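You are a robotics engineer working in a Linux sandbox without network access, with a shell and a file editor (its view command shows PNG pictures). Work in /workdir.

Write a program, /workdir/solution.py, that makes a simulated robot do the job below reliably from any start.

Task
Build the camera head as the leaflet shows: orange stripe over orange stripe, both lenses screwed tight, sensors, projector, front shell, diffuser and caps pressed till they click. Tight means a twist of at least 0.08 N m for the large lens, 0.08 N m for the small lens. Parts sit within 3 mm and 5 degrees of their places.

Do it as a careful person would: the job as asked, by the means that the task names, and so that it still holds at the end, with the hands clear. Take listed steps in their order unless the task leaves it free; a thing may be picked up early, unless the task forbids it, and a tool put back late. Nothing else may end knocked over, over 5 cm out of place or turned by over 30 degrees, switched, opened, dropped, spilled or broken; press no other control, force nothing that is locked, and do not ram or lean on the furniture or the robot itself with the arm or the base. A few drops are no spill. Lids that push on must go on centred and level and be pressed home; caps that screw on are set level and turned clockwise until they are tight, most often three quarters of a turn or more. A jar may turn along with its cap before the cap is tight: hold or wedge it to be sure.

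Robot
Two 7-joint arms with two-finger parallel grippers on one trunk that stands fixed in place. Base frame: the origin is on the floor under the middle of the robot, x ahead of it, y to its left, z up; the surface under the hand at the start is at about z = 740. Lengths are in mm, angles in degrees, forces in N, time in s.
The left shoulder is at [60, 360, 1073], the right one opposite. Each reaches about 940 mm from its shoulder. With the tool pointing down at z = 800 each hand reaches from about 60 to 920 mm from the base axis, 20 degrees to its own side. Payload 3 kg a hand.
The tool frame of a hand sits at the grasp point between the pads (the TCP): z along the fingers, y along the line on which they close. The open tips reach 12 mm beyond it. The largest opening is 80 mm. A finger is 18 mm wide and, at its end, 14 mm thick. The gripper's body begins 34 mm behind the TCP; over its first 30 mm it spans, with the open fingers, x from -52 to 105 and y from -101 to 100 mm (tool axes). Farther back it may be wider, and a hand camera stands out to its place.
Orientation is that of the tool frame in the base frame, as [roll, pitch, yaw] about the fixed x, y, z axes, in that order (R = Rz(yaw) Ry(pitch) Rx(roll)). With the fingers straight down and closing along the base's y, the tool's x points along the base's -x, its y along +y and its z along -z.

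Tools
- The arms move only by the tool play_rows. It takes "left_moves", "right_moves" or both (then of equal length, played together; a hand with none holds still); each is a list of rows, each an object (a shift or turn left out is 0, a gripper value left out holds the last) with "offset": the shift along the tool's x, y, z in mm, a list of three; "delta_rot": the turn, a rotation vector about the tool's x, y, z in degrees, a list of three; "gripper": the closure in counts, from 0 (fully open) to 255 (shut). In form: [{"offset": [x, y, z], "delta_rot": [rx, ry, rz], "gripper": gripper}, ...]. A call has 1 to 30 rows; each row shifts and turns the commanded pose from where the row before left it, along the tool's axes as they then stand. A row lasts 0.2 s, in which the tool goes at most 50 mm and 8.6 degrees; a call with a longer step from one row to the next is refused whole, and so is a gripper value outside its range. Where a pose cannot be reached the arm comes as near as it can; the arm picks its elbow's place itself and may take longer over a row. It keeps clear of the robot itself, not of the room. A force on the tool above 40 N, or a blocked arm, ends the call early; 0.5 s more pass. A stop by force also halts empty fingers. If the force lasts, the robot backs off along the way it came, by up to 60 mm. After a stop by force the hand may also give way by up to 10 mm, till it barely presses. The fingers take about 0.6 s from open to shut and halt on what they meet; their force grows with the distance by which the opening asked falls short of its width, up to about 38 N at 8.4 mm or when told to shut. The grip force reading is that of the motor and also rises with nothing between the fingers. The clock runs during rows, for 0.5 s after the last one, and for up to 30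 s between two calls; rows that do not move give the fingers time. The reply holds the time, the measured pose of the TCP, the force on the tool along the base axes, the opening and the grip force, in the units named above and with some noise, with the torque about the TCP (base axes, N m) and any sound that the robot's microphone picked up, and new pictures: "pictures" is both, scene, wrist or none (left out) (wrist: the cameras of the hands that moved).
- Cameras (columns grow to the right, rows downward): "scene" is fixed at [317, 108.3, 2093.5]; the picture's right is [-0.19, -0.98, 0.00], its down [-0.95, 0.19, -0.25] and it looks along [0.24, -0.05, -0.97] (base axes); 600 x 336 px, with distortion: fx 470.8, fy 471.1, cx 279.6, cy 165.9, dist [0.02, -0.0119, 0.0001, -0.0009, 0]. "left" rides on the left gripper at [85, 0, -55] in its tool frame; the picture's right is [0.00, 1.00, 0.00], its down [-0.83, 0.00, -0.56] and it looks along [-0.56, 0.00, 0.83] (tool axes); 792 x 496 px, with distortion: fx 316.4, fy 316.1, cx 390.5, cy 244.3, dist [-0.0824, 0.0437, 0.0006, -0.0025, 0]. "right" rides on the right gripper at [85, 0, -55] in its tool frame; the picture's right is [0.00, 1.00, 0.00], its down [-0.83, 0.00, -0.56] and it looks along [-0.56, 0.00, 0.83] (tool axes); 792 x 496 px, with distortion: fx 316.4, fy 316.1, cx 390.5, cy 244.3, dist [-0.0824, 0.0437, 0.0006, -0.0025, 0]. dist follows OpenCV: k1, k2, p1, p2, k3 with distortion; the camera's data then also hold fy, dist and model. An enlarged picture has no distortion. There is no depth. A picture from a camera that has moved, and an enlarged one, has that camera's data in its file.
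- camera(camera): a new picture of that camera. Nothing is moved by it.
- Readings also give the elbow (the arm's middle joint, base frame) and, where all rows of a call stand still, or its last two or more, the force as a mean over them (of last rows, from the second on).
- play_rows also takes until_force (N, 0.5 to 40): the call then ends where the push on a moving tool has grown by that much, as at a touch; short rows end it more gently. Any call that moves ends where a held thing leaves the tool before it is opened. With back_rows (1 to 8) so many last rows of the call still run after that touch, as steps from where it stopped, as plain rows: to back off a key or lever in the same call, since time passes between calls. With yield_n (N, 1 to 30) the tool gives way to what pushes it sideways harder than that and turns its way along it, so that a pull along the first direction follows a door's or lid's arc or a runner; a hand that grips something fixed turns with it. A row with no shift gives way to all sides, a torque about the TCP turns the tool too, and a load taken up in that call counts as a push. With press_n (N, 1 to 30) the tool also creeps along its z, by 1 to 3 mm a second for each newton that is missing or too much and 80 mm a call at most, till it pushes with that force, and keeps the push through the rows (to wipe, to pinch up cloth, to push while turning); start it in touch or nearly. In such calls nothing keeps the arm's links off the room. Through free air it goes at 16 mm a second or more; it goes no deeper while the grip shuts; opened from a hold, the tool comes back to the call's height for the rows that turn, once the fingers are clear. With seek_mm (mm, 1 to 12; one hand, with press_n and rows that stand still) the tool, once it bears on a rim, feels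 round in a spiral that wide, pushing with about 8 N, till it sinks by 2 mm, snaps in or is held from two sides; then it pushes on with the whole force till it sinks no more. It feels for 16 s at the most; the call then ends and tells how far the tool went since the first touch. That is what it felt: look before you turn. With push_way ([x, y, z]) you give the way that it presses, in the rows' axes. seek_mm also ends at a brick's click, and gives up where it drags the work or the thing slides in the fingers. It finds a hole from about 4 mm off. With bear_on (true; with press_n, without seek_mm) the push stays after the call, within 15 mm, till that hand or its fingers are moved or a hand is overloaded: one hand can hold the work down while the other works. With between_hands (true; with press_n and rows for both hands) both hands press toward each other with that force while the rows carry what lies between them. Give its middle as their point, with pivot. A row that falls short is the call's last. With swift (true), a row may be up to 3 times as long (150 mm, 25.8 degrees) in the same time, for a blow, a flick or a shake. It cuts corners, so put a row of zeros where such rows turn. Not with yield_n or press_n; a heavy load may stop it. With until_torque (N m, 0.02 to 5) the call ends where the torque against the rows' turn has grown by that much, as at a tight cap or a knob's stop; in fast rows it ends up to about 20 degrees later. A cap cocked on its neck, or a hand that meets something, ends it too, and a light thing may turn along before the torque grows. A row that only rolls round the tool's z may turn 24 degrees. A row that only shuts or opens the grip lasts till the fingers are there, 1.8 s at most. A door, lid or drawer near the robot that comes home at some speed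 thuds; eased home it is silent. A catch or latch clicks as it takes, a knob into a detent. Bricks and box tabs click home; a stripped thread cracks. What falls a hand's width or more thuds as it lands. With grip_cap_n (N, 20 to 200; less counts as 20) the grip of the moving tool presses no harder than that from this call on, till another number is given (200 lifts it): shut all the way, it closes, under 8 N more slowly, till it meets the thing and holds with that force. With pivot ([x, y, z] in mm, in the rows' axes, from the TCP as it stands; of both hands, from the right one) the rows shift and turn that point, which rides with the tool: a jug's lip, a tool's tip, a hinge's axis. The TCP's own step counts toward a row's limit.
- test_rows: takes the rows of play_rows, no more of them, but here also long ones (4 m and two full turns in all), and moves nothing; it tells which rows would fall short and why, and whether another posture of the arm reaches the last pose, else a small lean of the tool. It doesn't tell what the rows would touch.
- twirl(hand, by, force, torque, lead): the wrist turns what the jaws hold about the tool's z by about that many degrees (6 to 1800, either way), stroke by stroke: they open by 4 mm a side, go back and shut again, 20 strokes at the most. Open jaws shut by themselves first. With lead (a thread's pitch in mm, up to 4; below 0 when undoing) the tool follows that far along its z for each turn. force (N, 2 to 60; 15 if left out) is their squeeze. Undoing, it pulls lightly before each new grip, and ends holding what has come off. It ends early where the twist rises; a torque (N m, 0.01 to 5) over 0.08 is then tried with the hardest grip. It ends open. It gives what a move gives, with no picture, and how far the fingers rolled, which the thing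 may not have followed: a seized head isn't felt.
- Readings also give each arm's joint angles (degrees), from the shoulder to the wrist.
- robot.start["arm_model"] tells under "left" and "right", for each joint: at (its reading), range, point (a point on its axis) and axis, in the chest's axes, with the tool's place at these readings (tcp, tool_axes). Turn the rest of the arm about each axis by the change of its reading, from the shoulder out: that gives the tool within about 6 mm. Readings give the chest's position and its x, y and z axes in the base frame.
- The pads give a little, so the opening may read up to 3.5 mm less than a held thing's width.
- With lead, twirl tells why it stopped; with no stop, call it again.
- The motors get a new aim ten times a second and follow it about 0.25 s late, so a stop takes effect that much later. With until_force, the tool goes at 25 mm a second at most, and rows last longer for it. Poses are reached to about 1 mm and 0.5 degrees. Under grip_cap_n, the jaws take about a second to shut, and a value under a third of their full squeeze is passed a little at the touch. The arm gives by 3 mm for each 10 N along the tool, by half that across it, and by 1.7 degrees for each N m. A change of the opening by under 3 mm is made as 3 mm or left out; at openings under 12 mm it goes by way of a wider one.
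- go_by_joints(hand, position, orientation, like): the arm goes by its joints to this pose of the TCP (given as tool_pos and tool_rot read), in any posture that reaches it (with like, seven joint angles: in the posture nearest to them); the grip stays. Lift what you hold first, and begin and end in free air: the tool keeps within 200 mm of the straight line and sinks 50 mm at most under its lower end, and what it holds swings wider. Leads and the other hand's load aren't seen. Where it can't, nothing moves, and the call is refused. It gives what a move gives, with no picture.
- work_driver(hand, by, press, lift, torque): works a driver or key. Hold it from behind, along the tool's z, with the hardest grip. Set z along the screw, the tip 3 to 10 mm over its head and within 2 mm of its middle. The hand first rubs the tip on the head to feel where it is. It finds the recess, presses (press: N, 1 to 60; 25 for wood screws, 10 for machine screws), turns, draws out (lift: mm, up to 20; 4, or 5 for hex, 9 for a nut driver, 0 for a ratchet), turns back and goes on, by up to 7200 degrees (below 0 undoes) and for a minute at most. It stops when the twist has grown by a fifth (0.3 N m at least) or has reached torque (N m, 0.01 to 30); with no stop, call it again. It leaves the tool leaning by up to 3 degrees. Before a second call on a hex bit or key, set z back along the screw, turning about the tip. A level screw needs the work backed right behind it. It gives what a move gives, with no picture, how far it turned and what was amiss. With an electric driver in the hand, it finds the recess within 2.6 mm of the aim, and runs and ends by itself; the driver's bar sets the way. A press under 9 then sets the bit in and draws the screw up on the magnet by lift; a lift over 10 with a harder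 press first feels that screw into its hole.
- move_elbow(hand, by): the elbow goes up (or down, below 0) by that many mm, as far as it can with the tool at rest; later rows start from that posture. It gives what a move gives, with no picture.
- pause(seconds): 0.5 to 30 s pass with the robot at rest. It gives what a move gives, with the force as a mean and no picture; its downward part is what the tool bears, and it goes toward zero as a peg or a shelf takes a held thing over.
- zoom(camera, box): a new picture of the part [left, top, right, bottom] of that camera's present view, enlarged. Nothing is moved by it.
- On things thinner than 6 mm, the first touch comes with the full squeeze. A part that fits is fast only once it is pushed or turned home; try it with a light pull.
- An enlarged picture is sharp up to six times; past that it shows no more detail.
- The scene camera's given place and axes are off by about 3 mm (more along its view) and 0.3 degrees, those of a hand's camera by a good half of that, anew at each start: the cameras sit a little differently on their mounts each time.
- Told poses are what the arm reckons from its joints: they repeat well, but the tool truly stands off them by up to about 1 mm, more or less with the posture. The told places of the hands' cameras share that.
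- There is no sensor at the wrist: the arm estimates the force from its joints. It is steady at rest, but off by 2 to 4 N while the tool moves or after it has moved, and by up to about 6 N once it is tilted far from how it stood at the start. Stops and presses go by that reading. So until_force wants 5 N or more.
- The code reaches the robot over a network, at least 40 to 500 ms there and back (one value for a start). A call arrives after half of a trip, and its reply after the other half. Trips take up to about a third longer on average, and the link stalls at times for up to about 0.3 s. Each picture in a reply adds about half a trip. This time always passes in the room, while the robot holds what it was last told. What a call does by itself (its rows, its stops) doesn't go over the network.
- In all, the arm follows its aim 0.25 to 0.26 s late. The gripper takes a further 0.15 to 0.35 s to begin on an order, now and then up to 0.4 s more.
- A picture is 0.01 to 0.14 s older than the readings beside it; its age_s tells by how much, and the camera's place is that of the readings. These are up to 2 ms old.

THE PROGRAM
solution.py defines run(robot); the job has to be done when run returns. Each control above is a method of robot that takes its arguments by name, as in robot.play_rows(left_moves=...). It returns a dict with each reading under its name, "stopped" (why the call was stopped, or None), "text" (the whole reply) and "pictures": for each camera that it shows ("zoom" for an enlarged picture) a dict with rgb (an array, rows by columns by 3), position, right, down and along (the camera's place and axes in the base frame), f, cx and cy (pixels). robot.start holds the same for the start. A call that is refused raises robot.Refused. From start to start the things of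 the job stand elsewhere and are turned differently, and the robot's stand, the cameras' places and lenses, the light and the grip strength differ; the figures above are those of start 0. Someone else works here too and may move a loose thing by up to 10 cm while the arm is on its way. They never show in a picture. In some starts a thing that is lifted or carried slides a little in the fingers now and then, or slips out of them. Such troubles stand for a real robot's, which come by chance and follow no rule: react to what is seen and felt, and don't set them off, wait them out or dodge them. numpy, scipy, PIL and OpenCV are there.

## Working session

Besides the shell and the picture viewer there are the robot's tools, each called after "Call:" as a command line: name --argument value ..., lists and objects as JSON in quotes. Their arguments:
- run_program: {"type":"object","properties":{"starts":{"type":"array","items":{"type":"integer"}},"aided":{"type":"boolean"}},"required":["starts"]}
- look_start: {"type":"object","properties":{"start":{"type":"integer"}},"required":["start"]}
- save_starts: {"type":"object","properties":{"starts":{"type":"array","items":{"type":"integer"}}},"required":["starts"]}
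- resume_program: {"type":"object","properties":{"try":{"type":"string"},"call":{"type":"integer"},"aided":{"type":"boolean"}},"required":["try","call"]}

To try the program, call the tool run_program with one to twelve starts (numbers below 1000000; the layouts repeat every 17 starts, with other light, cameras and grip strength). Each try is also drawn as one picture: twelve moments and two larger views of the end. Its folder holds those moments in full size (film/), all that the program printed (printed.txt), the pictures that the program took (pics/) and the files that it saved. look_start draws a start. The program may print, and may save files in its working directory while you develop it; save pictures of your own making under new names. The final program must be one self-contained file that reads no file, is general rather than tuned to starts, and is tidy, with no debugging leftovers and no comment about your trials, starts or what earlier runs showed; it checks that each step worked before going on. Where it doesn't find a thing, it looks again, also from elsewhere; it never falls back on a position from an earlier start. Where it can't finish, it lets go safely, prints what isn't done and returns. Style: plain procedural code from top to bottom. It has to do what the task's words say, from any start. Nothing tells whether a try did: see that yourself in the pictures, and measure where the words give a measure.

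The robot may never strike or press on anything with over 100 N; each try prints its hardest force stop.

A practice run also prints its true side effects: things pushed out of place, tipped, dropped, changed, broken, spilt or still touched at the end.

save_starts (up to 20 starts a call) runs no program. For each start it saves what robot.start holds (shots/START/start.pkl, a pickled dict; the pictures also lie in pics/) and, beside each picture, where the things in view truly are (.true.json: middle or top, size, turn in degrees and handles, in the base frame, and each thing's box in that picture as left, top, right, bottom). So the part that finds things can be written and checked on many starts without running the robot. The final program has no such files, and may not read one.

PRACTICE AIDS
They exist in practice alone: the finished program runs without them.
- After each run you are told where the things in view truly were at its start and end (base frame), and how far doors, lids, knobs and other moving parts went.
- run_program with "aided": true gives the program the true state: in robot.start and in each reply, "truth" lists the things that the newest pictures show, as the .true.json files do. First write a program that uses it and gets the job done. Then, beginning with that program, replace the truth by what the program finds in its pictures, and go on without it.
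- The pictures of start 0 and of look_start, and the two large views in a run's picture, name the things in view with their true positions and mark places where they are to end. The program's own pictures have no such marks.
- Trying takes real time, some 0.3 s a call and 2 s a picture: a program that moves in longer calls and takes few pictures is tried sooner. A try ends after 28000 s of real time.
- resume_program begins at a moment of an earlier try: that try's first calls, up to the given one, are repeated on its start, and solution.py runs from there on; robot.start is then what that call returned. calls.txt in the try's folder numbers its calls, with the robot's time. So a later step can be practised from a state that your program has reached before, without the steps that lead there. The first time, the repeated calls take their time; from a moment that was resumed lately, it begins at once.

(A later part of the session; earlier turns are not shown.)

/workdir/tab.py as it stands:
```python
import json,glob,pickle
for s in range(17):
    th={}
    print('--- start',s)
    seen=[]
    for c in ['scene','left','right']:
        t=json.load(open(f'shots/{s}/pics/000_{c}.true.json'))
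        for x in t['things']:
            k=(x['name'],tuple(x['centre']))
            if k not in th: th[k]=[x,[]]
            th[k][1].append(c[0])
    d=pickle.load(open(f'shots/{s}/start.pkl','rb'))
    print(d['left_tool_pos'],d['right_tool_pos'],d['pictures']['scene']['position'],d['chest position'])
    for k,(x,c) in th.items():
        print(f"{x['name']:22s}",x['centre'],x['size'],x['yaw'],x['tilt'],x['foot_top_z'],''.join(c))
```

View /workdir/pics/all_scene.png

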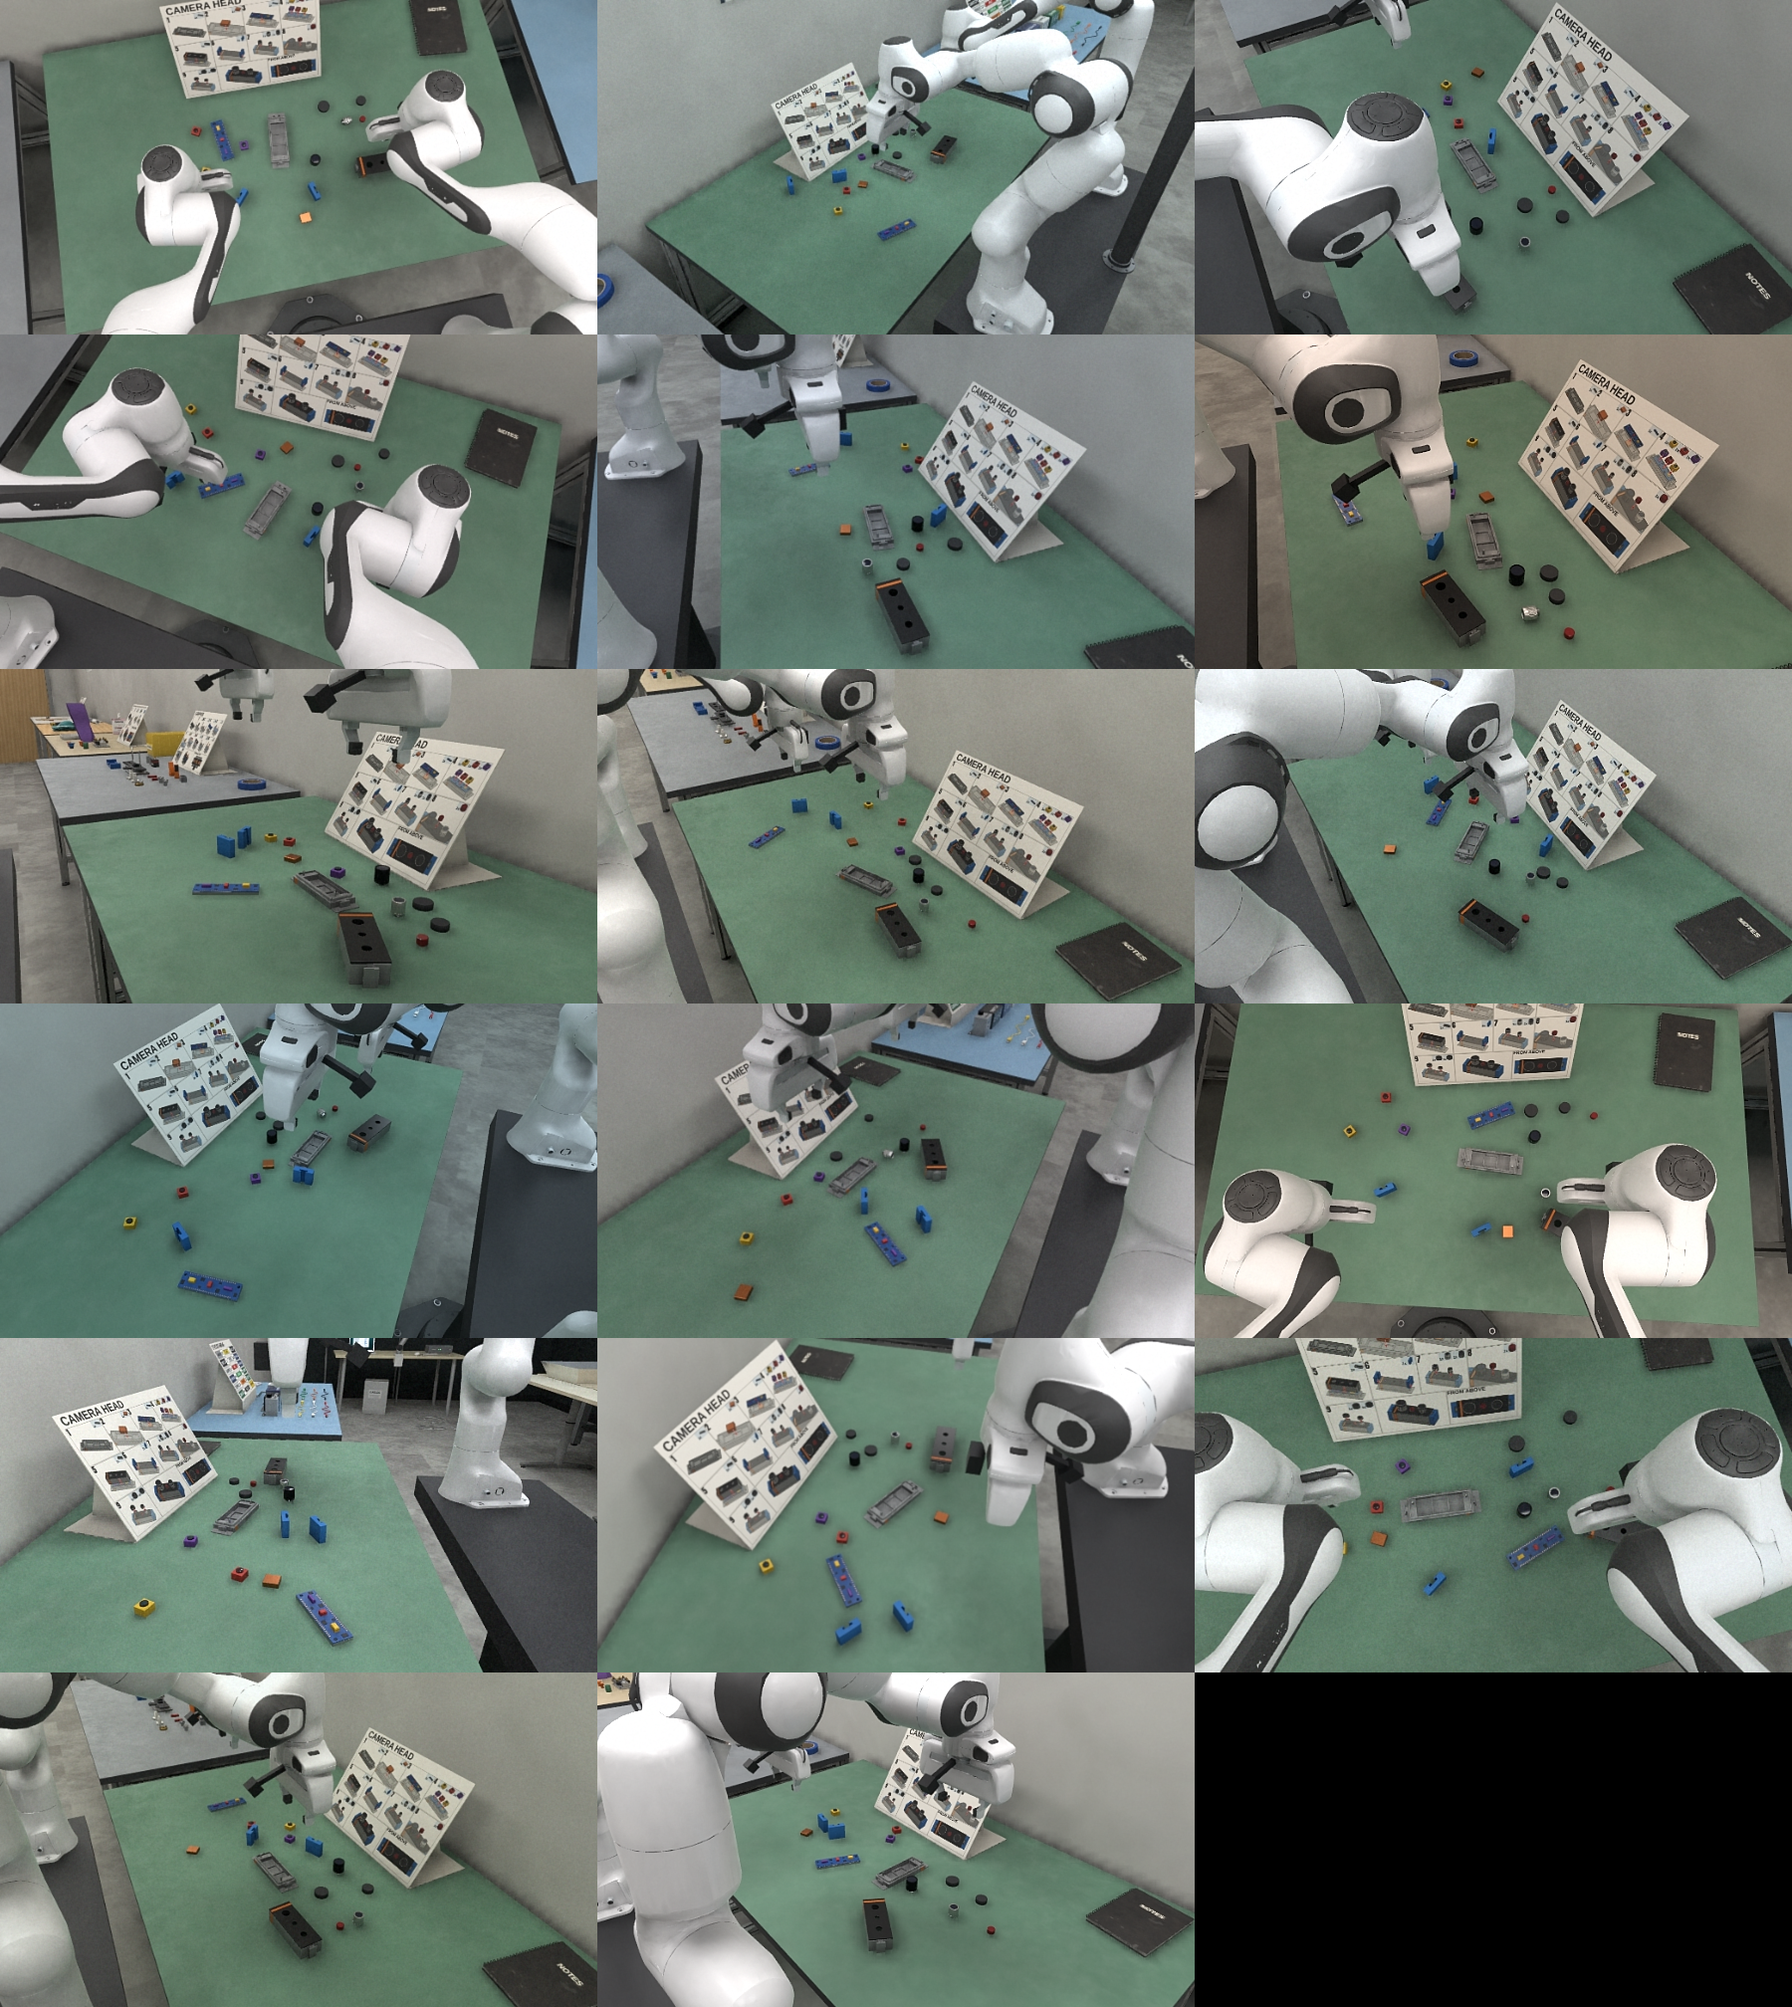

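```bash
cd /workdir; python3 tab.py > tab.txt; grep -E "small lens  |tilt|large lens  |leaflet" tab.txt; grep -vE " 0 \[740" tab.txt | grep -v "^\[" | grep -v start
cat > lib0.py <<'E'
import numpy as np, cv2, pickle
from scipy.spatial.transform import Rotation as Rot
S={}
def pose(h):
    r=S['r']
    return np.array(r[h+'_tool_pos'],float), Rot.from_euler('xyz',r[h+'_tool_rot'],degrees=True).as_matrix()
def down(yaw,tilt=0):
    return (Rot.from_euler('z',yaw,degrees=True)*Rot.from_euler('y',tilt,degrees=True)).as_matrix()@np.diag([-1.,1,-1])
def rows_to(p0,R0,p1,R1,step=45,astep=8,grip=None):
    rv=Rot.from_matrix(R0.T@R1).as_rotvec()
    n=int(max(1,np.ceil(np.linalg.norm(p1-p0)/step),np.ceil(np.degrees(np.linalg.norm(rv))/astep)))
    out=[]
    for i in range(n):
        R=R0@Rot.from_rotvec(rv*i/n).as_matrix()
        row={'offset':(R.T@(p1-p0)/n).tolist(),'delta_rot':np.degrees(rv/n).tolist()}
        if grip is not None: row['gripper']=grip
        out.append(row)
    return out
def play(h,rows,**k):
    for i in range(0,len(rows),30):
        S['r']=S['robot'].play_rows(**{h+'_moves':rows[i:i+30]},**k)
        if S['r']['stopped']: print('STOP',S['r']['stopped']); break
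    return S['r']
def go(h,p,R,step=45,grip=None,**k):
    p0,R0=pose(h)
    return play(h,rows_to(p0,R0,np.array(p,float),R,step=step,grip=grip),**k)
E
cat > head.py <<'E'
E
cat lib0.py > solution.py; cat >> solution.py <<'E'
def run(robot):
    S['robot']=robot; S['r']=robot.start
    go('left',[500,400,1020],down(0))
    r=go('right',[720,-20,980],down(0,-25),pictures='wrist')
    print(r['text'])
    for box in [[130,0,660,330],[130,0,400,170],[390,0,660,170],[130,160,400,330],[390,160,660,330]]:
        z=robot.zoom(camera='right',box=box)
        print(z['text']); print({k:(v if k!='rgb' else v.shape) for k,v in z['pictures']['zoom'].items()})
    print(z.keys())
E
```

```text
large lens             [632.0, -64.0, 758.0] [30.0, 30.0, 36.0] -105.0 0 [740.0, 776.0] slr
small lens             [734.0, -182.0, 752.0] [24.0, 24.0, 30.0] 104.0 90 [740.0, 764.0] slr
large lens             [730.0, -1.0, 758.0] [30.0, 30.0, 36.0] -91.0 0 [740.0, 776.0] slr
small lens             [683.0, -188.0, 755.0] [24.0, 24.0, 30.0] -65.0 0 [740.0, 770.0] slr
large lens             [610.0, -200.0, 758.0] [30.0, 30.0, 36.0] -62.0 0 [740.0, 776.0] slr
small lens             [679.0, -288.0, 755.0] [24.0, 24.0, 30.0] -51.0 0 [740.0, 770.0] slr
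large lens             [582.0, -211.0, 758.0] [30.0, 30.0, 36.0] -102.0 0 [740.0, 776.0] slr
small lens             [683.0, -297.0, 755.0] [24.0, 24.0, 30.0] -107.0 0 [740.0, 770.0] slr
large lens             [705.0, -212.0, 758.0] [30.0, 30.0, 36.0] -103.0 0 [740.0, 776.0] slr
small lens             [544.0, -305.0, 755.0] [24.0, 24.0, 30.0] -108.0 0 [740.0, 770.0] slr
large lens             [649.0, -246.0, 758.0] [30.0, 30.0, 36.0] -99.0 0 [740.0, 776.0] slr
small lens             [639.0, -328.0, 752.0] [24.0, 24.0, 30.0] -9.0 90 [740.0, 764.0] slr
large lens             [806.0, -106.0, 758.0] [30.0, 30.0, 36.0] -66.0 0 [740.0, 776.0] slr
small lens             [740.0, -225.0, 755.0] [24.0, 24.0, 30.0] -82.0 0 [740.0, 770.0] slr
leaflet                [974.0, 20.0, 873.0] [420.0, 193.0, 265.0] -96.0 0 [740.0, 1005.0] slr
large lens             [731.0, -199.0, 758.0] [30.0, 30.0, 36.0] -53.0 0 [740.0, 776.0] slr
small lens             [678.0, -301.0, 755.0] [24.0, 24.0, 30.0] -74.0 0 [740.0, 770.0] slr
large lens             [587.0, -89.0, 758.0] [30.0, 30.0, 36.0] -100.0 0 [740.0, 776.0] slr
small lens             [645.0, -169.0, 755.0] [24.0, 24.0, 30.0] -99.0 0 [740.0, 770.0] slr
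large lens             [733.0, -39.0, 758.0] [30.0, 30.0, 36.0] -74.0 0 [740.0, 776.0] slr
small lens             [649.0, -216.0, 752.0] [24.0, 24.0, 30.0] 139.0 90 [740.0, 764.0] slr
large lens             [598.0, -115.0, 758.0] [30.0, 30.0, 36.0] -83.0 0 [740.0, 776.0] slr
small lens             [625.0, -63.0, 752.0] [24.0, 24.0, 30.0] 7.0 90 [740.0, 764.0] slr
leaflet                [927.0, -35.0, 873.0] [420.0, 193.0, 265.0] -87.0 0 [740.0, 1005.0] slr
large lens             [730.0, -235.0, 758.0] [30.0, 30.0, 36.0] -178.0 0 [740.0, 776.0] slr
small lens             [583.0, -266.0, 755.0] [24.0, 24.0, 30.0] -91.0 0 [740.0, 770.0] slr
large lens             [546.0, -273.0, 758.0] [30.0, 30.0, 36.0] 35.0 0 [740.0, 776.0] slr
small lens             [564.0, -339.0, 755.0] [24.0, 24.0, 30.0] -79.0 0 [740.0, 770.0] slr
leaflet                [911.0, -239.0, 873.0] [420.0, 193.0, 265.0] -101.0 0 [740.0, 1005.0] slr
large lens             [716.0, -250.0, 758.0] [30.0, 30.0, 36.0] -91.0 0 [740.0, 776.0] slr
small lens             [625.0, -360.0, 755.0] [24.0, 24.0, 30.0] -79.0 0 [740.0, 770.0] slr
large lens             [600.0, -191.0, 758.0] [30.0, 30.0, 36.0] -112.0 0 [740.0, 776.0] slr
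small lens             [620.0, -262.0, 755.0] [24.0, 24.0, 30.0] -58.0 0 [740.0, 770.0] slr
leaflet                [926.0, -44.0, 873.0] [420.0, 193.0, 265.0] -96.0 0 [740.0, 1005.0] slr
large lens             [749.0, -100.0, 758.0] [30.0, 30.0, 36.0] -53.0 0 [740.0, 776.0] slr
small lens             [690.0, -289.0, 755.0] [24.0, 24.0, 30.0] -101.0 0 [740.0, 770.0] slr
large lens             [658.0, -104.0, 758.0] [30.0, 30.0, 36.0] -93.0 0 [740.0, 776.0] slr
small lens             [665.0, -245.0, 755.0] [24.0, 24.0, 30.0] -53.0 0 [740.0, 770.0] slr
small lens             [734.0, -182.0, 752.0] [24.0, 24.0, 30.0] 104.0 90 [740.0, 764.0] slr
small lens             [639.0, -328.0, 752.0] [24.0, 24.0, 30.0] -9.0 90 [740.0, 764.0] slr
small lens             [649.0, -216.0, 752.0] [24.0, 24.0, 30.0] 139.0 90 [740.0, 764.0] slr
small lens             [625.0, -63.0, 752.0] [24.0, 24.0, 30.0] 7.0 90 [740.0, 764.0] slr
```

Call:
run_program --starts '[0]' --aided true

```text
start 0: the program ran to its end; ended at 5 s after 7 calls; force stops 0; side effects: none; picture: runs/002_start0/film.png
truly, at the start (base frame, mm): camera back shell middle [718.0, 29.0, 753.0], turned -7.0 degrees; copper heat block middle [474.0, -2.0, 746.0], turned 94.0 degrees; circuit board middle [750.0, 194.0, 747.0], turned 8.0 degrees; end bumper middle [541.0, -41.0, 762.0], turned 106.0 degrees; end bumper middle [564.0, 168.0, 762.0], turned -131.0 degrees; depth sensor middle [720.0, 133.0, 749.0], turned -90.0 degrees; dot projector middle [791.0, 265.0, 749.0], turned 62.0 degrees; colour sensor middle [661.0, 256.0, 749.0], turned 67.0 degrees; camera front shell middle [584.0, -250.0, 758.0], turned -91.0 degrees; large lens middle [632.0, -64.0, 758.0], turned -105.0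 degrees; large lens cap middle [795.0, -126.0, 746.0], turned -75.0 degrees; small lens middle [734.0, -182.0, 752.0], turned 104.0 degrees; small lens cap middle [791.0, -242.0, 746.0], turned 155.0 degrees; projector diffuser middle [731.0, -232.0, 747.0], turned -118.0 degrees
truly, at the end (base frame, mm): camera back shell middle [718.0, 29.0, 753.0], turned -7.0 degrees; copper heat block middle [474.0, -2.0, 746.0], turned 94.0 degrees; circuit board middle [750.0, 194.0, 747.0], turned 8.0 degrees; end bumper middle [541.0, -41.0, 762.0], turned 106.0 degrees; end bumper middle [564.0, 168.0, 762.0], turned -131.0 degrees; depth sensor middle [720.0, 133.0, 749.0], turned -90.0 degrees; dot projector middle [791.0, 265.0, 749.0], turned 62.0 degrees; colour sensor middle [661.0, 256.0, 749.0], turned 67.0 degrees; camera front shell middle [584.0, -250.0, 758.0], turned -91.0 degrees; large lens middle [632.0, -64.0, 758.0], turned -105.0 degrees; large lens cap middle [795.0, -126.0, 746.0], turned -75.0 degrees; small lens middle [734.0, -182.0, 752.0], turned 104.0 degrees; small lens cap middle [791.0, -242.0, 746.0], turned 155.0 degrees; projector diffuser middle [731.0, -232.0, 747.0], turned -118.0 degrees; leaflet middle [994.0, 68.0, 873.0], turned -91.0 degrees
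clock: 4.0
left_tool_pos: [499.7, 399.8, 1019.4]
left_tool_rot: [180.0, -0.1, -179.9]
left_force: [0.4, 0.0, 0.6]
left_moment: [-0.08, -0.08, -0.03]
left_finger_gap: 80.0
left_grip_force: 0.1
left_joint angles: [-0.4, -14.5, -4.7, 142.7, -1.5, 51.9, -4.0]
left_elbow: [60.1, 366.9, 1399.9]
right_tool_pos: [720.4, -21.5, 980.2]
right_tool_rot: [-180.0, 25.0, -179.9]
right_force: [1.9, 0.0, 0.3]
right_moment: [0.05, 0.17, 0.1]
right_finger_gap: 80.0
right_grip_force: 0.0
right_joint angles: [25.4, 30.0, 3.2, 96.9, -24.2, 33.1, 45.8]
right_elbow: [265.0, -258.0, 1306.1]
right joints allow a turn about the tool's z of: [120.0, -270.0]
chest position: [-0.0, -0.1, 1072.8]
chest axes: [[1.0, 0.0, 0.0], [0.0, 1.0, 0.0], [0.0, 0.0, 1.0]]
1.44 times; it has an f, cx and cy of its own
{'position': array([619.6, -21.1, 993.9]), 'right': array([-2.6e-03,  1.0e+00, -8.0e-04]), 'down': array([0.5115, 0.002 , 0.8593]), 'along': array([ 0.8593,  0.0017, -0.5115]), 'f': 454.4, 'cx': 386.2, 'cy': 367.0, 'age_s': 0.023, 'rgb': (498, 792, 3)}
2.78 times; it has an f, cx and cy of its own
{'position': array([619.5, -21. , 993.8]), 'right': array([-2.6e-03,  1.0e+00, -9.0e-04]), 'down': array([0.5115, 0.0021, 0.8593]), 'along': array([ 0.8593,  0.0017, -0.5115]), 'f': 878.9, 'cx': 755.3, 'cy': 705.8, 'age_s': 0.047, 'rgb': (498, 792, 3)}
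2.76 times; it has an f, cx and cy of its own
{'position': array([619.5, -21. , 993.8]), 'right': array([-0.0027,  1.    , -0.001 ]), 'down': array([0.5115, 0.0022, 0.8593]), 'along': array([ 0.8593,  0.0017, -0.5115]), 'f': 873.1, 'cx': 6.6, 'cy': 704.5, 'age_s': 0.048, 'rgb': (498, 792, 3)}
2.83 times; it has an f, cx and cy of its own
{'position': array([619.5, -21.1, 993.8]), 'right': array([-0.0026,  1.    , -0.0011]), 'down': array([0.5116, 0.0022, 0.8593]), 'along': array([ 0.8592,  0.0016, -0.5116]), 'f': 895.0, 'cx': 762.9, 'cy': 247.4, 'age_s': 0.049, 'rgb': (498, 792, 3)}
2.80 times; it has an f, cx and cy of its own
{'position': array([619.5, -21. , 993.8]), 'right': array([-0.0027,  1.    , -0.0011]), 'down': array([0.5116, 0.0023, 0.8592]), 'along': array([ 0.8592,  0.0017, -0.5116]), 'f': 885.5, 'cx': 1.3, 'cy': 247.5, 'age_s': 0.05, 'rgb': (498, 792, 3)}
dict_keys(['stopped', 'text', '2.80 times; it has an f, cx and cy of its own', 'truth', 'pictures'])
```

```bash
cd /workdir; ls -R runs/002_start0; cat runs/002_start0/calls.txt; python3 -c "
from PIL import Image
import glob
f=sorted(glob.glob('runs/002_start0/pics/*.png'));print(f)
W=Image.new('RGB',(1584,1000))
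for i,x in enumerate(f[-6:-4]): W.paste(Image.open(x).rotate(180),((i%2)*792,(i//2)*500))
W.crop((0,0,1584,500)).save('pics/a.png')
"
```

```text
runs/002_start0:
calls.txt
film
film.png
pics
printed.txt
solution.py

runs/002_start0/film:
00_0s.png
01_0s.png
02_0s.png
03_0s.png
04_0s.png
05_0s.png
06_5s.png
07_5s.png
08_5s.png
09_5s.png
10_5s.png
11_5s.png

runs/002_start0/pics:
000_left.json
000_left.png
000_right.json
000_right.png
000_scene.json
000_scene.png
002_right.json
002_right.png
003_zoom.json
003_zoom.png
004_zoom.json
004_zoom.png
005_zoom.json
005_zoom.png
006_zoom.json
006_zoom.png
007_zoom.json
007_zoom.png
1 1.4 s play_rows
2 4.0 s play_rows
3 4.2 s zoom
4 4.4 s zoom
5 4.6 s zoom
6 4.8 s zoom
7 5.0 s zoom
['runs/002_start0/pics/000_left.png', 'runs/002_start0/pics/000_right.png', 'runs/002_start0/pics/000_scene.png', 'runs/002_start0/pics/002_right.png', 'runs/002_start0/pics/003_zoom.png', 'runs/002_start0/pics/004_zoom.png', 'runs/002_start0/pics/005_zoom.png', 'runs/002_start0/pics/006_zoom.png', 'runs/002_start0/pics/007_zoom.png']
```

View /workdir/pics/a.png

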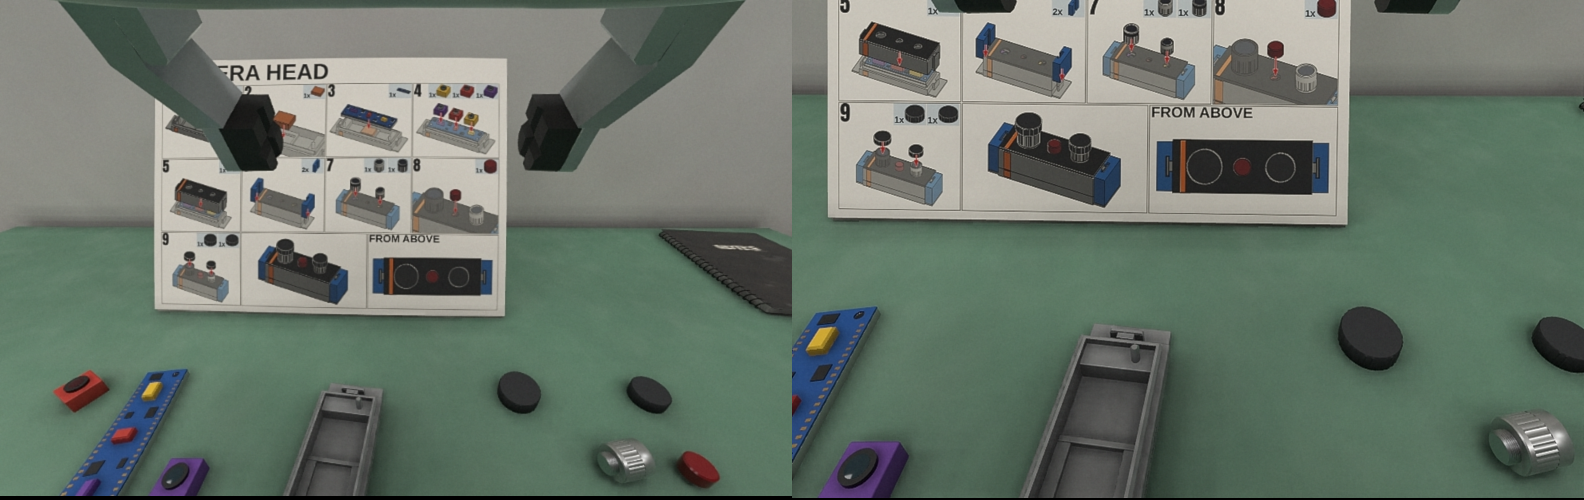

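```bash
cd /workdir; cat >> lib0.py <<'E'
def proj(pic,P):
    d=np.atleast_2d(P)-pic['position']
    x=d@pic['right']/(d@pic['along']); y=d@pic['down']/(d@pic['along'])
    if 'dist' in pic:
        k1,k2,p1,p2,k3=pic['dist']; r2=x*x+y*y; g=1+k1*r2+k2*r2*r2+k3*r2**3
        x,y=x*g+2*p1*x*y+p2*(r2+2*x*x), y*g+p1*(r2+2*y*y)+2*p2*x*y
    return np.stack([pic['f']*x+pic['cx'],pic.get('fy',pic['f'])*y+pic['cy']],1)
def zoom_at(h,pic,P,half):
    u,v=proj(pic,np.array(P,float))[0]
    w=max(half*pic['f']/((np.array(P)-pic['position'])@pic['along']),40)
    box=[u-w*1.6,v-w,u+w*1.6,v+w]
    box=[int(max(0,box[0])),int(max(0,box[1])),int(min(792,box[2])),int(min(496,box[3]))]
    return S['robot'].zoom(camera=h,box=box)
E
cat lib0.py > solution.py; cat >> solution.py <<'E'
def run(robot):
    S['robot']=robot; S['r']=robot.start
    go('left',[500,450,1020],down(0))
    r=go('right',[760,68,1020],down(0,-40),pictures='wrist')
    for j in range(3):
      for i in range(4):
        P=[1010-j*45, 68+150-i*100, 935-j*72]
        zoom_at('right',r['pictures']['right'],P,45)
E
```

```text
(no output)
```

Call:
run_program --starts '[0]'

```text
start 0: the program ran to its end; ended at 7 s after 14 calls; force stops 0; side effects: none; picture: runs/003_start0/film.png
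truly, at the start (base frame, mm): camera back shell middle [718.0, 29.0, 753.0], turned -7.0 degrees; copper heat block middle [474.0, -2.0, 746.0], turned 94.0 degrees; circuit board middle [750.0, 194.0, 747.0], turned 8.0 degrees; end bumper middle [541.0, -41.0, 762.0], turned 106.0 degrees; end bumper middle [564.0, 168.0, 762.0], turned -131.0 degrees; depth sensor middle [720.0, 133.0, 749.0], turned -90.0 degrees; dot projector middle [791.0, 265.0, 749.0], turned 62.0 degrees; colour sensor middle [661.0, 256.0, 749.0], turned 67.0 degrees; camera front shell middle [584.0, -250.0, 758.0], turned -91.0 degrees; large lens middle [632.0, -64.0, 758.0], turned -105.0 degrees; large lens cap middle [795.0, -126.0, 746.0], turned -75.0 degrees; small lens middle [734.0, -182.0, 752.0], turned 104.0 degrees; small lens cap middle [791.0, -242.0, 746.0], turned 155.0 degrees; projector diffuser middle [731.0, -232.0, 747.0], turned -118.0 degrees
truly, at the end (base frame, mm): camera back shell middle [718.0, 29.0, 753.0], turned -7.0 degrees; copper heat block middle [474.0, -2.0, 746.0], turned 94.0 degrees; circuit board middle [750.0, 194.0, 747.0], turned 8.0 degrees; end bumper middle [541.0, -41.0, 762.0], turned 106.0 degrees; end bumper middle [564.0, 168.0, 762.0], turned -131.0 degrees; depth sensor middle [720.0, 133.0, 749.0], turned -90.0 degrees; dot projector middle [791.0, 265.0, 749.0], turned 62.0 degrees; colour sensor middle [661.0, 256.0, 749.0], turned 67.0 degrees; camera front shell middle [584.0, -250.0, 758.0], turned -91.0 degrees; large lens middle [632.0, -64.0, 758.0], turned -105.0 degrees; large lens cap middle [795.0, -126.0, 746.0], turned -75.0 degrees; small lens middle [734.0, -182.0, 752.0], turned 104.0 degrees; small lens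 cap middle [791.0, -242.0, 746.0], turned 155.0 degrees; projector diffuser middle [731.0, -232.0, 747.0], turned -118.0 degrees; leaflet middle [994.0, 68.0, 873.0], turned -91.0 degrees
```

```bash
cd /workdir; cat > mont.py <<'E'
import sys,glob
from PIL import Image
# mont.py cols scale rot files...
cols=int(sys.argv[1]); sc=float(sys.argv[2]); rot=int(sys.argv[3]); f=sys.argv[4:]
ims=[Image.open(x).convert('RGB').rotate(rot) for x in f]
w=int(max(i.width for i in ims)*sc); h=int(max(i.height for i in ims)*sc)
W=Image.new('RGB',(w*cols,h*((len(f)+cols-1)//cols)))
for i,x in enumerate(ims): W.paste(x.resize((int(x.width*sc),int(x.height*sc)),Image.LANCZOS),((i%cols)*w,(i//cols)*h))
W.save('pics/a.png'); print(W.size)
E
ls runs; python3 mont.py 3 0.75 180 runs/003_start0/pics/002_right.png runs/003_start0/pics/*zoom.png
```

```text
002_start0
003_start0
(1782, 1865)
```

View /workdir/pics/a.png

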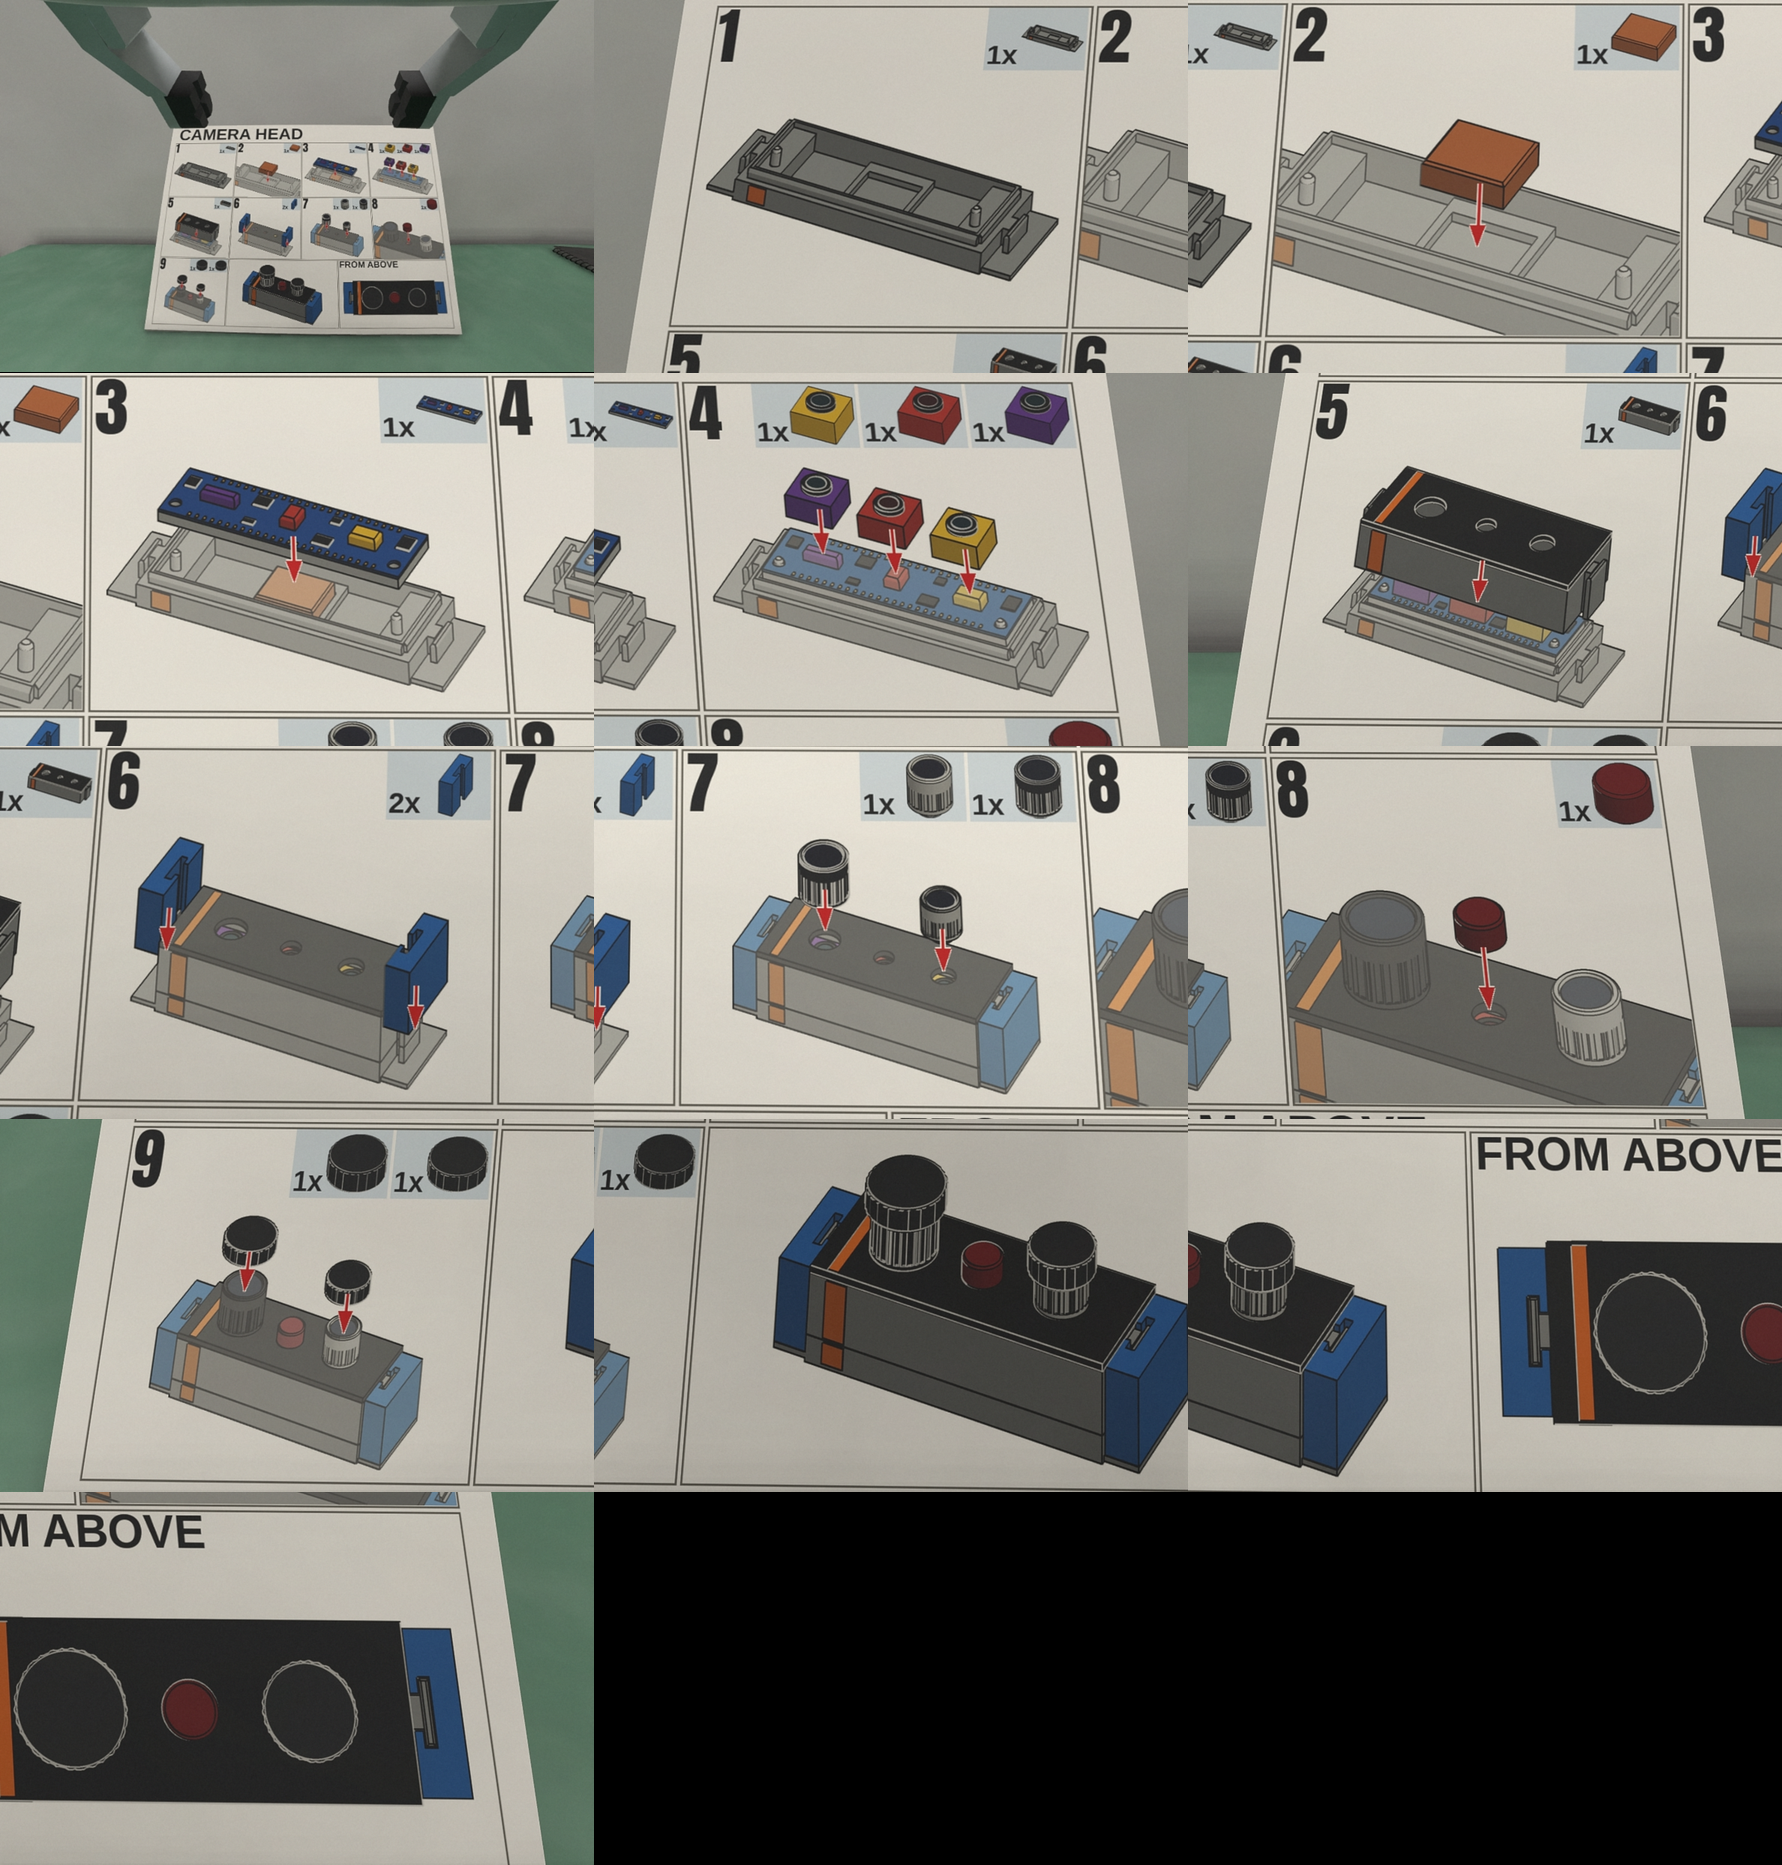

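```bash
cd /workdir; cat lib0.py > solution.py; cat >> solution.py <<'E'
def view(h,P,yaw,tilt,dist,half):
    R=down(yaw,tilt)
    ax=R@np.array([-.45,0,.893]) if 0 else R@np.array([-.34,0,.94])
    cam=np.array(P)-ax*dist
    p=cam-R@np.array([85,0,-55.])
    r=go(h,p,R,pictures='wrist')
    print(h,P,yaw,tilt,'at',r[h+'_tool_pos'],p.round(1))
    zoom_at(h,r['pictures'][h],P,half)
def run(robot):
    S['robot']=robot; S['r']=robot.start
    print(robot.start['truth'][:2])
    T={}
    for t in robot.start['truth']: T.setdefault(t['name'],[]).append(t)
    go('right',[500,-450,1020],down(0))
    for n,half in [('camera back shell',90),('circuit board',65),('depth sensor',22),('dot projector',22),('colour sensor',22),('copper heat block',25),('end bumper',38)]:
        t=T[n][-1]
        view('left',t['centre'],0,20,190,half)
        view('left',t['centre'],-70,0,190,half)
    go('left',[500,450,1020],down(0))
    for n,half in [('camera front shell',60),('large lens',28),('small lens',22),('large lens cap',24),('small lens cap',22),('projector diffuser',22)]:
        t=T[n][-1]
        view('right',t['centre'],0,20,190,half)
        view('right',t['centre'],60,-20,200,half)
E
```

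```text
(no output)
```

Call:
run_program --starts '[0]' --aided true

```text
start 0: the program ran to its end; ended at 76 s after 54 calls; force stops 0; side effects: none; picture: runs/004_start0/film.png
truly, at the start (base frame, mm): camera back shell middle [718.0, 29.0, 753.0], turned -7.0 degrees; copper heat block middle [474.0, -2.0, 746.0], turned 94.0 degrees; circuit board middle [750.0, 194.0, 747.0], turned 8.0 degrees; end bumper middle [541.0, -41.0, 762.0], turned 106.0 degrees; end bumper middle [564.0, 168.0, 762.0], turned -131.0 degrees; depth sensor middle [720.0, 133.0, 749.0], turned -90.0 degrees; dot projector middle [791.0, 265.0, 749.0], turned 62.0 degrees; colour sensor middle [661.0, 256.0, 749.0], turned 67.0 degrees; camera front shell middle [584.0, -250.0, 758.0], turned -91.0 degrees; large lens middle [632.0, -64.0, 758.0], turned -105.0 degrees; large lens cap middle [795.0, -126.0, 746.0], turned -75.0 degrees; small lens middle [734.0, -182.0, 752.0], turned 104.0 degrees; small lens cap middle [791.0, -242.0, 746.0], turned 155.0 degrees; projector diffuser middle [731.0, -232.0, 747.0], turned -118.0 degrees
truly, at the end (base frame, mm): camera back shell middle [718.0, 29.0, 753.0], turned -7.0 degrees; copper heat block middle [474.0, -2.0, 746.0], turned 94.0 degrees; circuit board middle [750.0, 194.0, 747.0], turned 8.0 degrees; end bumper middle [541.0, -41.0, 762.0], turned 106.0 degrees; end bumper middle [564.0, 168.0, 762.0], turned -131.0 degrees; depth sensor middle [720.0, 133.0, 749.0], turned -90.0 degrees; dot projector middle [791.0, 265.0, 749.0], turned 62.0 degrees; colour sensor middle [661.0, 256.0, 749.0], turned 67.0 degrees; camera front shell middle [584.0, -250.0, 758.0], turned -91.0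 degrees; large lens middle [632.0, -64.0, 758.0], turned -105.0 degrees; large lens cap middle [795.0, -126.0, 746.0], turned -75.0 degrees; small lens middle [734.0, -182.0, 752.0], turned 104.0 degrees; small lens cap middle [791.0, -242.0, 746.0], turned 155.0 degrees; projector diffuser middle [731.0, -232.0, 747.0], turned -118.0 degrees; notebook middle [998.0, -540.0, 746.0], turned -96.0 degrees; leaflet middle [994.0, 68.0, 873.0], turned -91.0 degrees
[{'name': 'camera back shell', 'centre': [718.0, 29.0, 753.0], 'size': [172.0, 54.0, 27.0], 'yaw': -7.0, 'tilt': 0, 'foot_top_z': [740.0, 767.0]}, {'name': 'copper heat block', 'centre': [474.0, -2.0, 746.0], 'size': [30.0, 26.0, 12.0], 'yaw': 94.0, 'tilt': 0, 'foot_top_z': [740.0, 752.0]}]
left [718.0, 29.0, 753.0] 0 20 at [746.0, 63.8, 885.0] [779.4  29.  862.2]
left [718.0, 29.0, 753.0] -70 0 at [725.1, 9.2, 877.1] [725.    9.8 876.6]
left [750.0, 194.0, 747.0] 0 20 at [781.0, 130.9, 862.5] [811.4 194.  856.2]
left [750.0, 194.0, 747.0] -70 0 at [756.8, 174.9, 870.9] [757.  174.8 870.6]
left [720.0, 133.0, 749.0] 0 20 at [774.2, 142.5, 860.7] [781.4 133.  858.2]
left [720.0, 133.0, 749.0] -70 0 at [726.9, 113.7, 872.6] [727.  113.8 872.6]
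left [791.0, 265.0, 749.0] 0 20 at [803.7, 207.7, 863.4] [852.4 265.  858.2]
left [791.0, 265.0, 749.0] -70 0 at [798.1, 245.2, 872.6] [798.  245.8 872.6]
left [661.0, 256.0, 749.0] 0 20 at [722.5, 256.3, 858.7] [722.4 256.  858.2]
left [661.0, 256.0, 749.0] -70 0 at [667.3, 237.4, 872.0] [668.  236.8 872.6]
left [474.0, -2.0, 746.0] 0 20 at [536.3, -1.9, 856.9] [535.4  -2.  855.2]
left [474.0, -2.0, 746.0] -70 0 at [480.7, -20.8, 869.3] [481.  -21.2 869.6]
left [564.0, 168.0, 762.0] 0 20 at [624.3, 168.5, 870.6] [625.4 168.  871.2]
left [564.0, 168.0, 762.0] -70 0 at [571.2, 149.1, 885.3] [571.  148.8 885.6]
right [584.0, -250.0, 758.0] 0 20 at [645.0, -249.7, 867.4] [ 645.4 -250.   867.2]
right [584.0, -250.0, 758.0] 60 -20 at [569.7, -276.2, 889.6] [ 569.2 -275.6  888.8]
right [632.0, -64.0, 758.0] 0 20 at [694.2, -64.6, 865.7] [693.4 -64.  867.2]
right [632.0, -64.0, 758.0] 60 -20 at [615.9, -89.3, 887.3] [617.2 -89.6 888.8]
right [734.0, -182.0, 752.0] 0 20 at [781.0, -174.1, 864.3] [ 795.4 -182.   861.2]
right [734.0, -182.0, 752.0] 60 -20 at [719.6, -207.6, 883.4] [ 719.2 -207.6  882.8]
right [795.0, -126.0, 746.0] 0 20 at [810.5, -153.0, 864.2] [ 856.4 -126.   855.2]
right [795.0, -126.0, 746.0] 60 -20 at [780.0, -151.8, 877.2] [ 780.2 -151.6  876.8]
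right [791.0, -242.0, 746.0] 0 20 at [826.2, -211.2, 862.6] [ 852.4 -242.   855.2]
right [791.0, -242.0, 746.0] 60 -20 at [776.7, -268.0, 876.9] [ 776.2 -267.6  876.8]
right [731.0, -232.0, 747.0] 0 20 at [790.5, -233.8, 857.0] [ 792.4 -232.   856.2]
right [731.0, -232.0, 747.0] 60 -20 at [716.7, -257.8, 878.3] [ 716.2 -257.6  877.8]
```

```bash
cd /workdir; f=(runs/004_start0/pics/*zoom.png); python3 mont.py 2 1 180 ${f[@]:0:4}; cp pics/a.png pics/b.png; python3 mont.py 4 0.55 180 ${f[@]:4:22}
```

```text
(1584, 996)
(1740, 1638)
```

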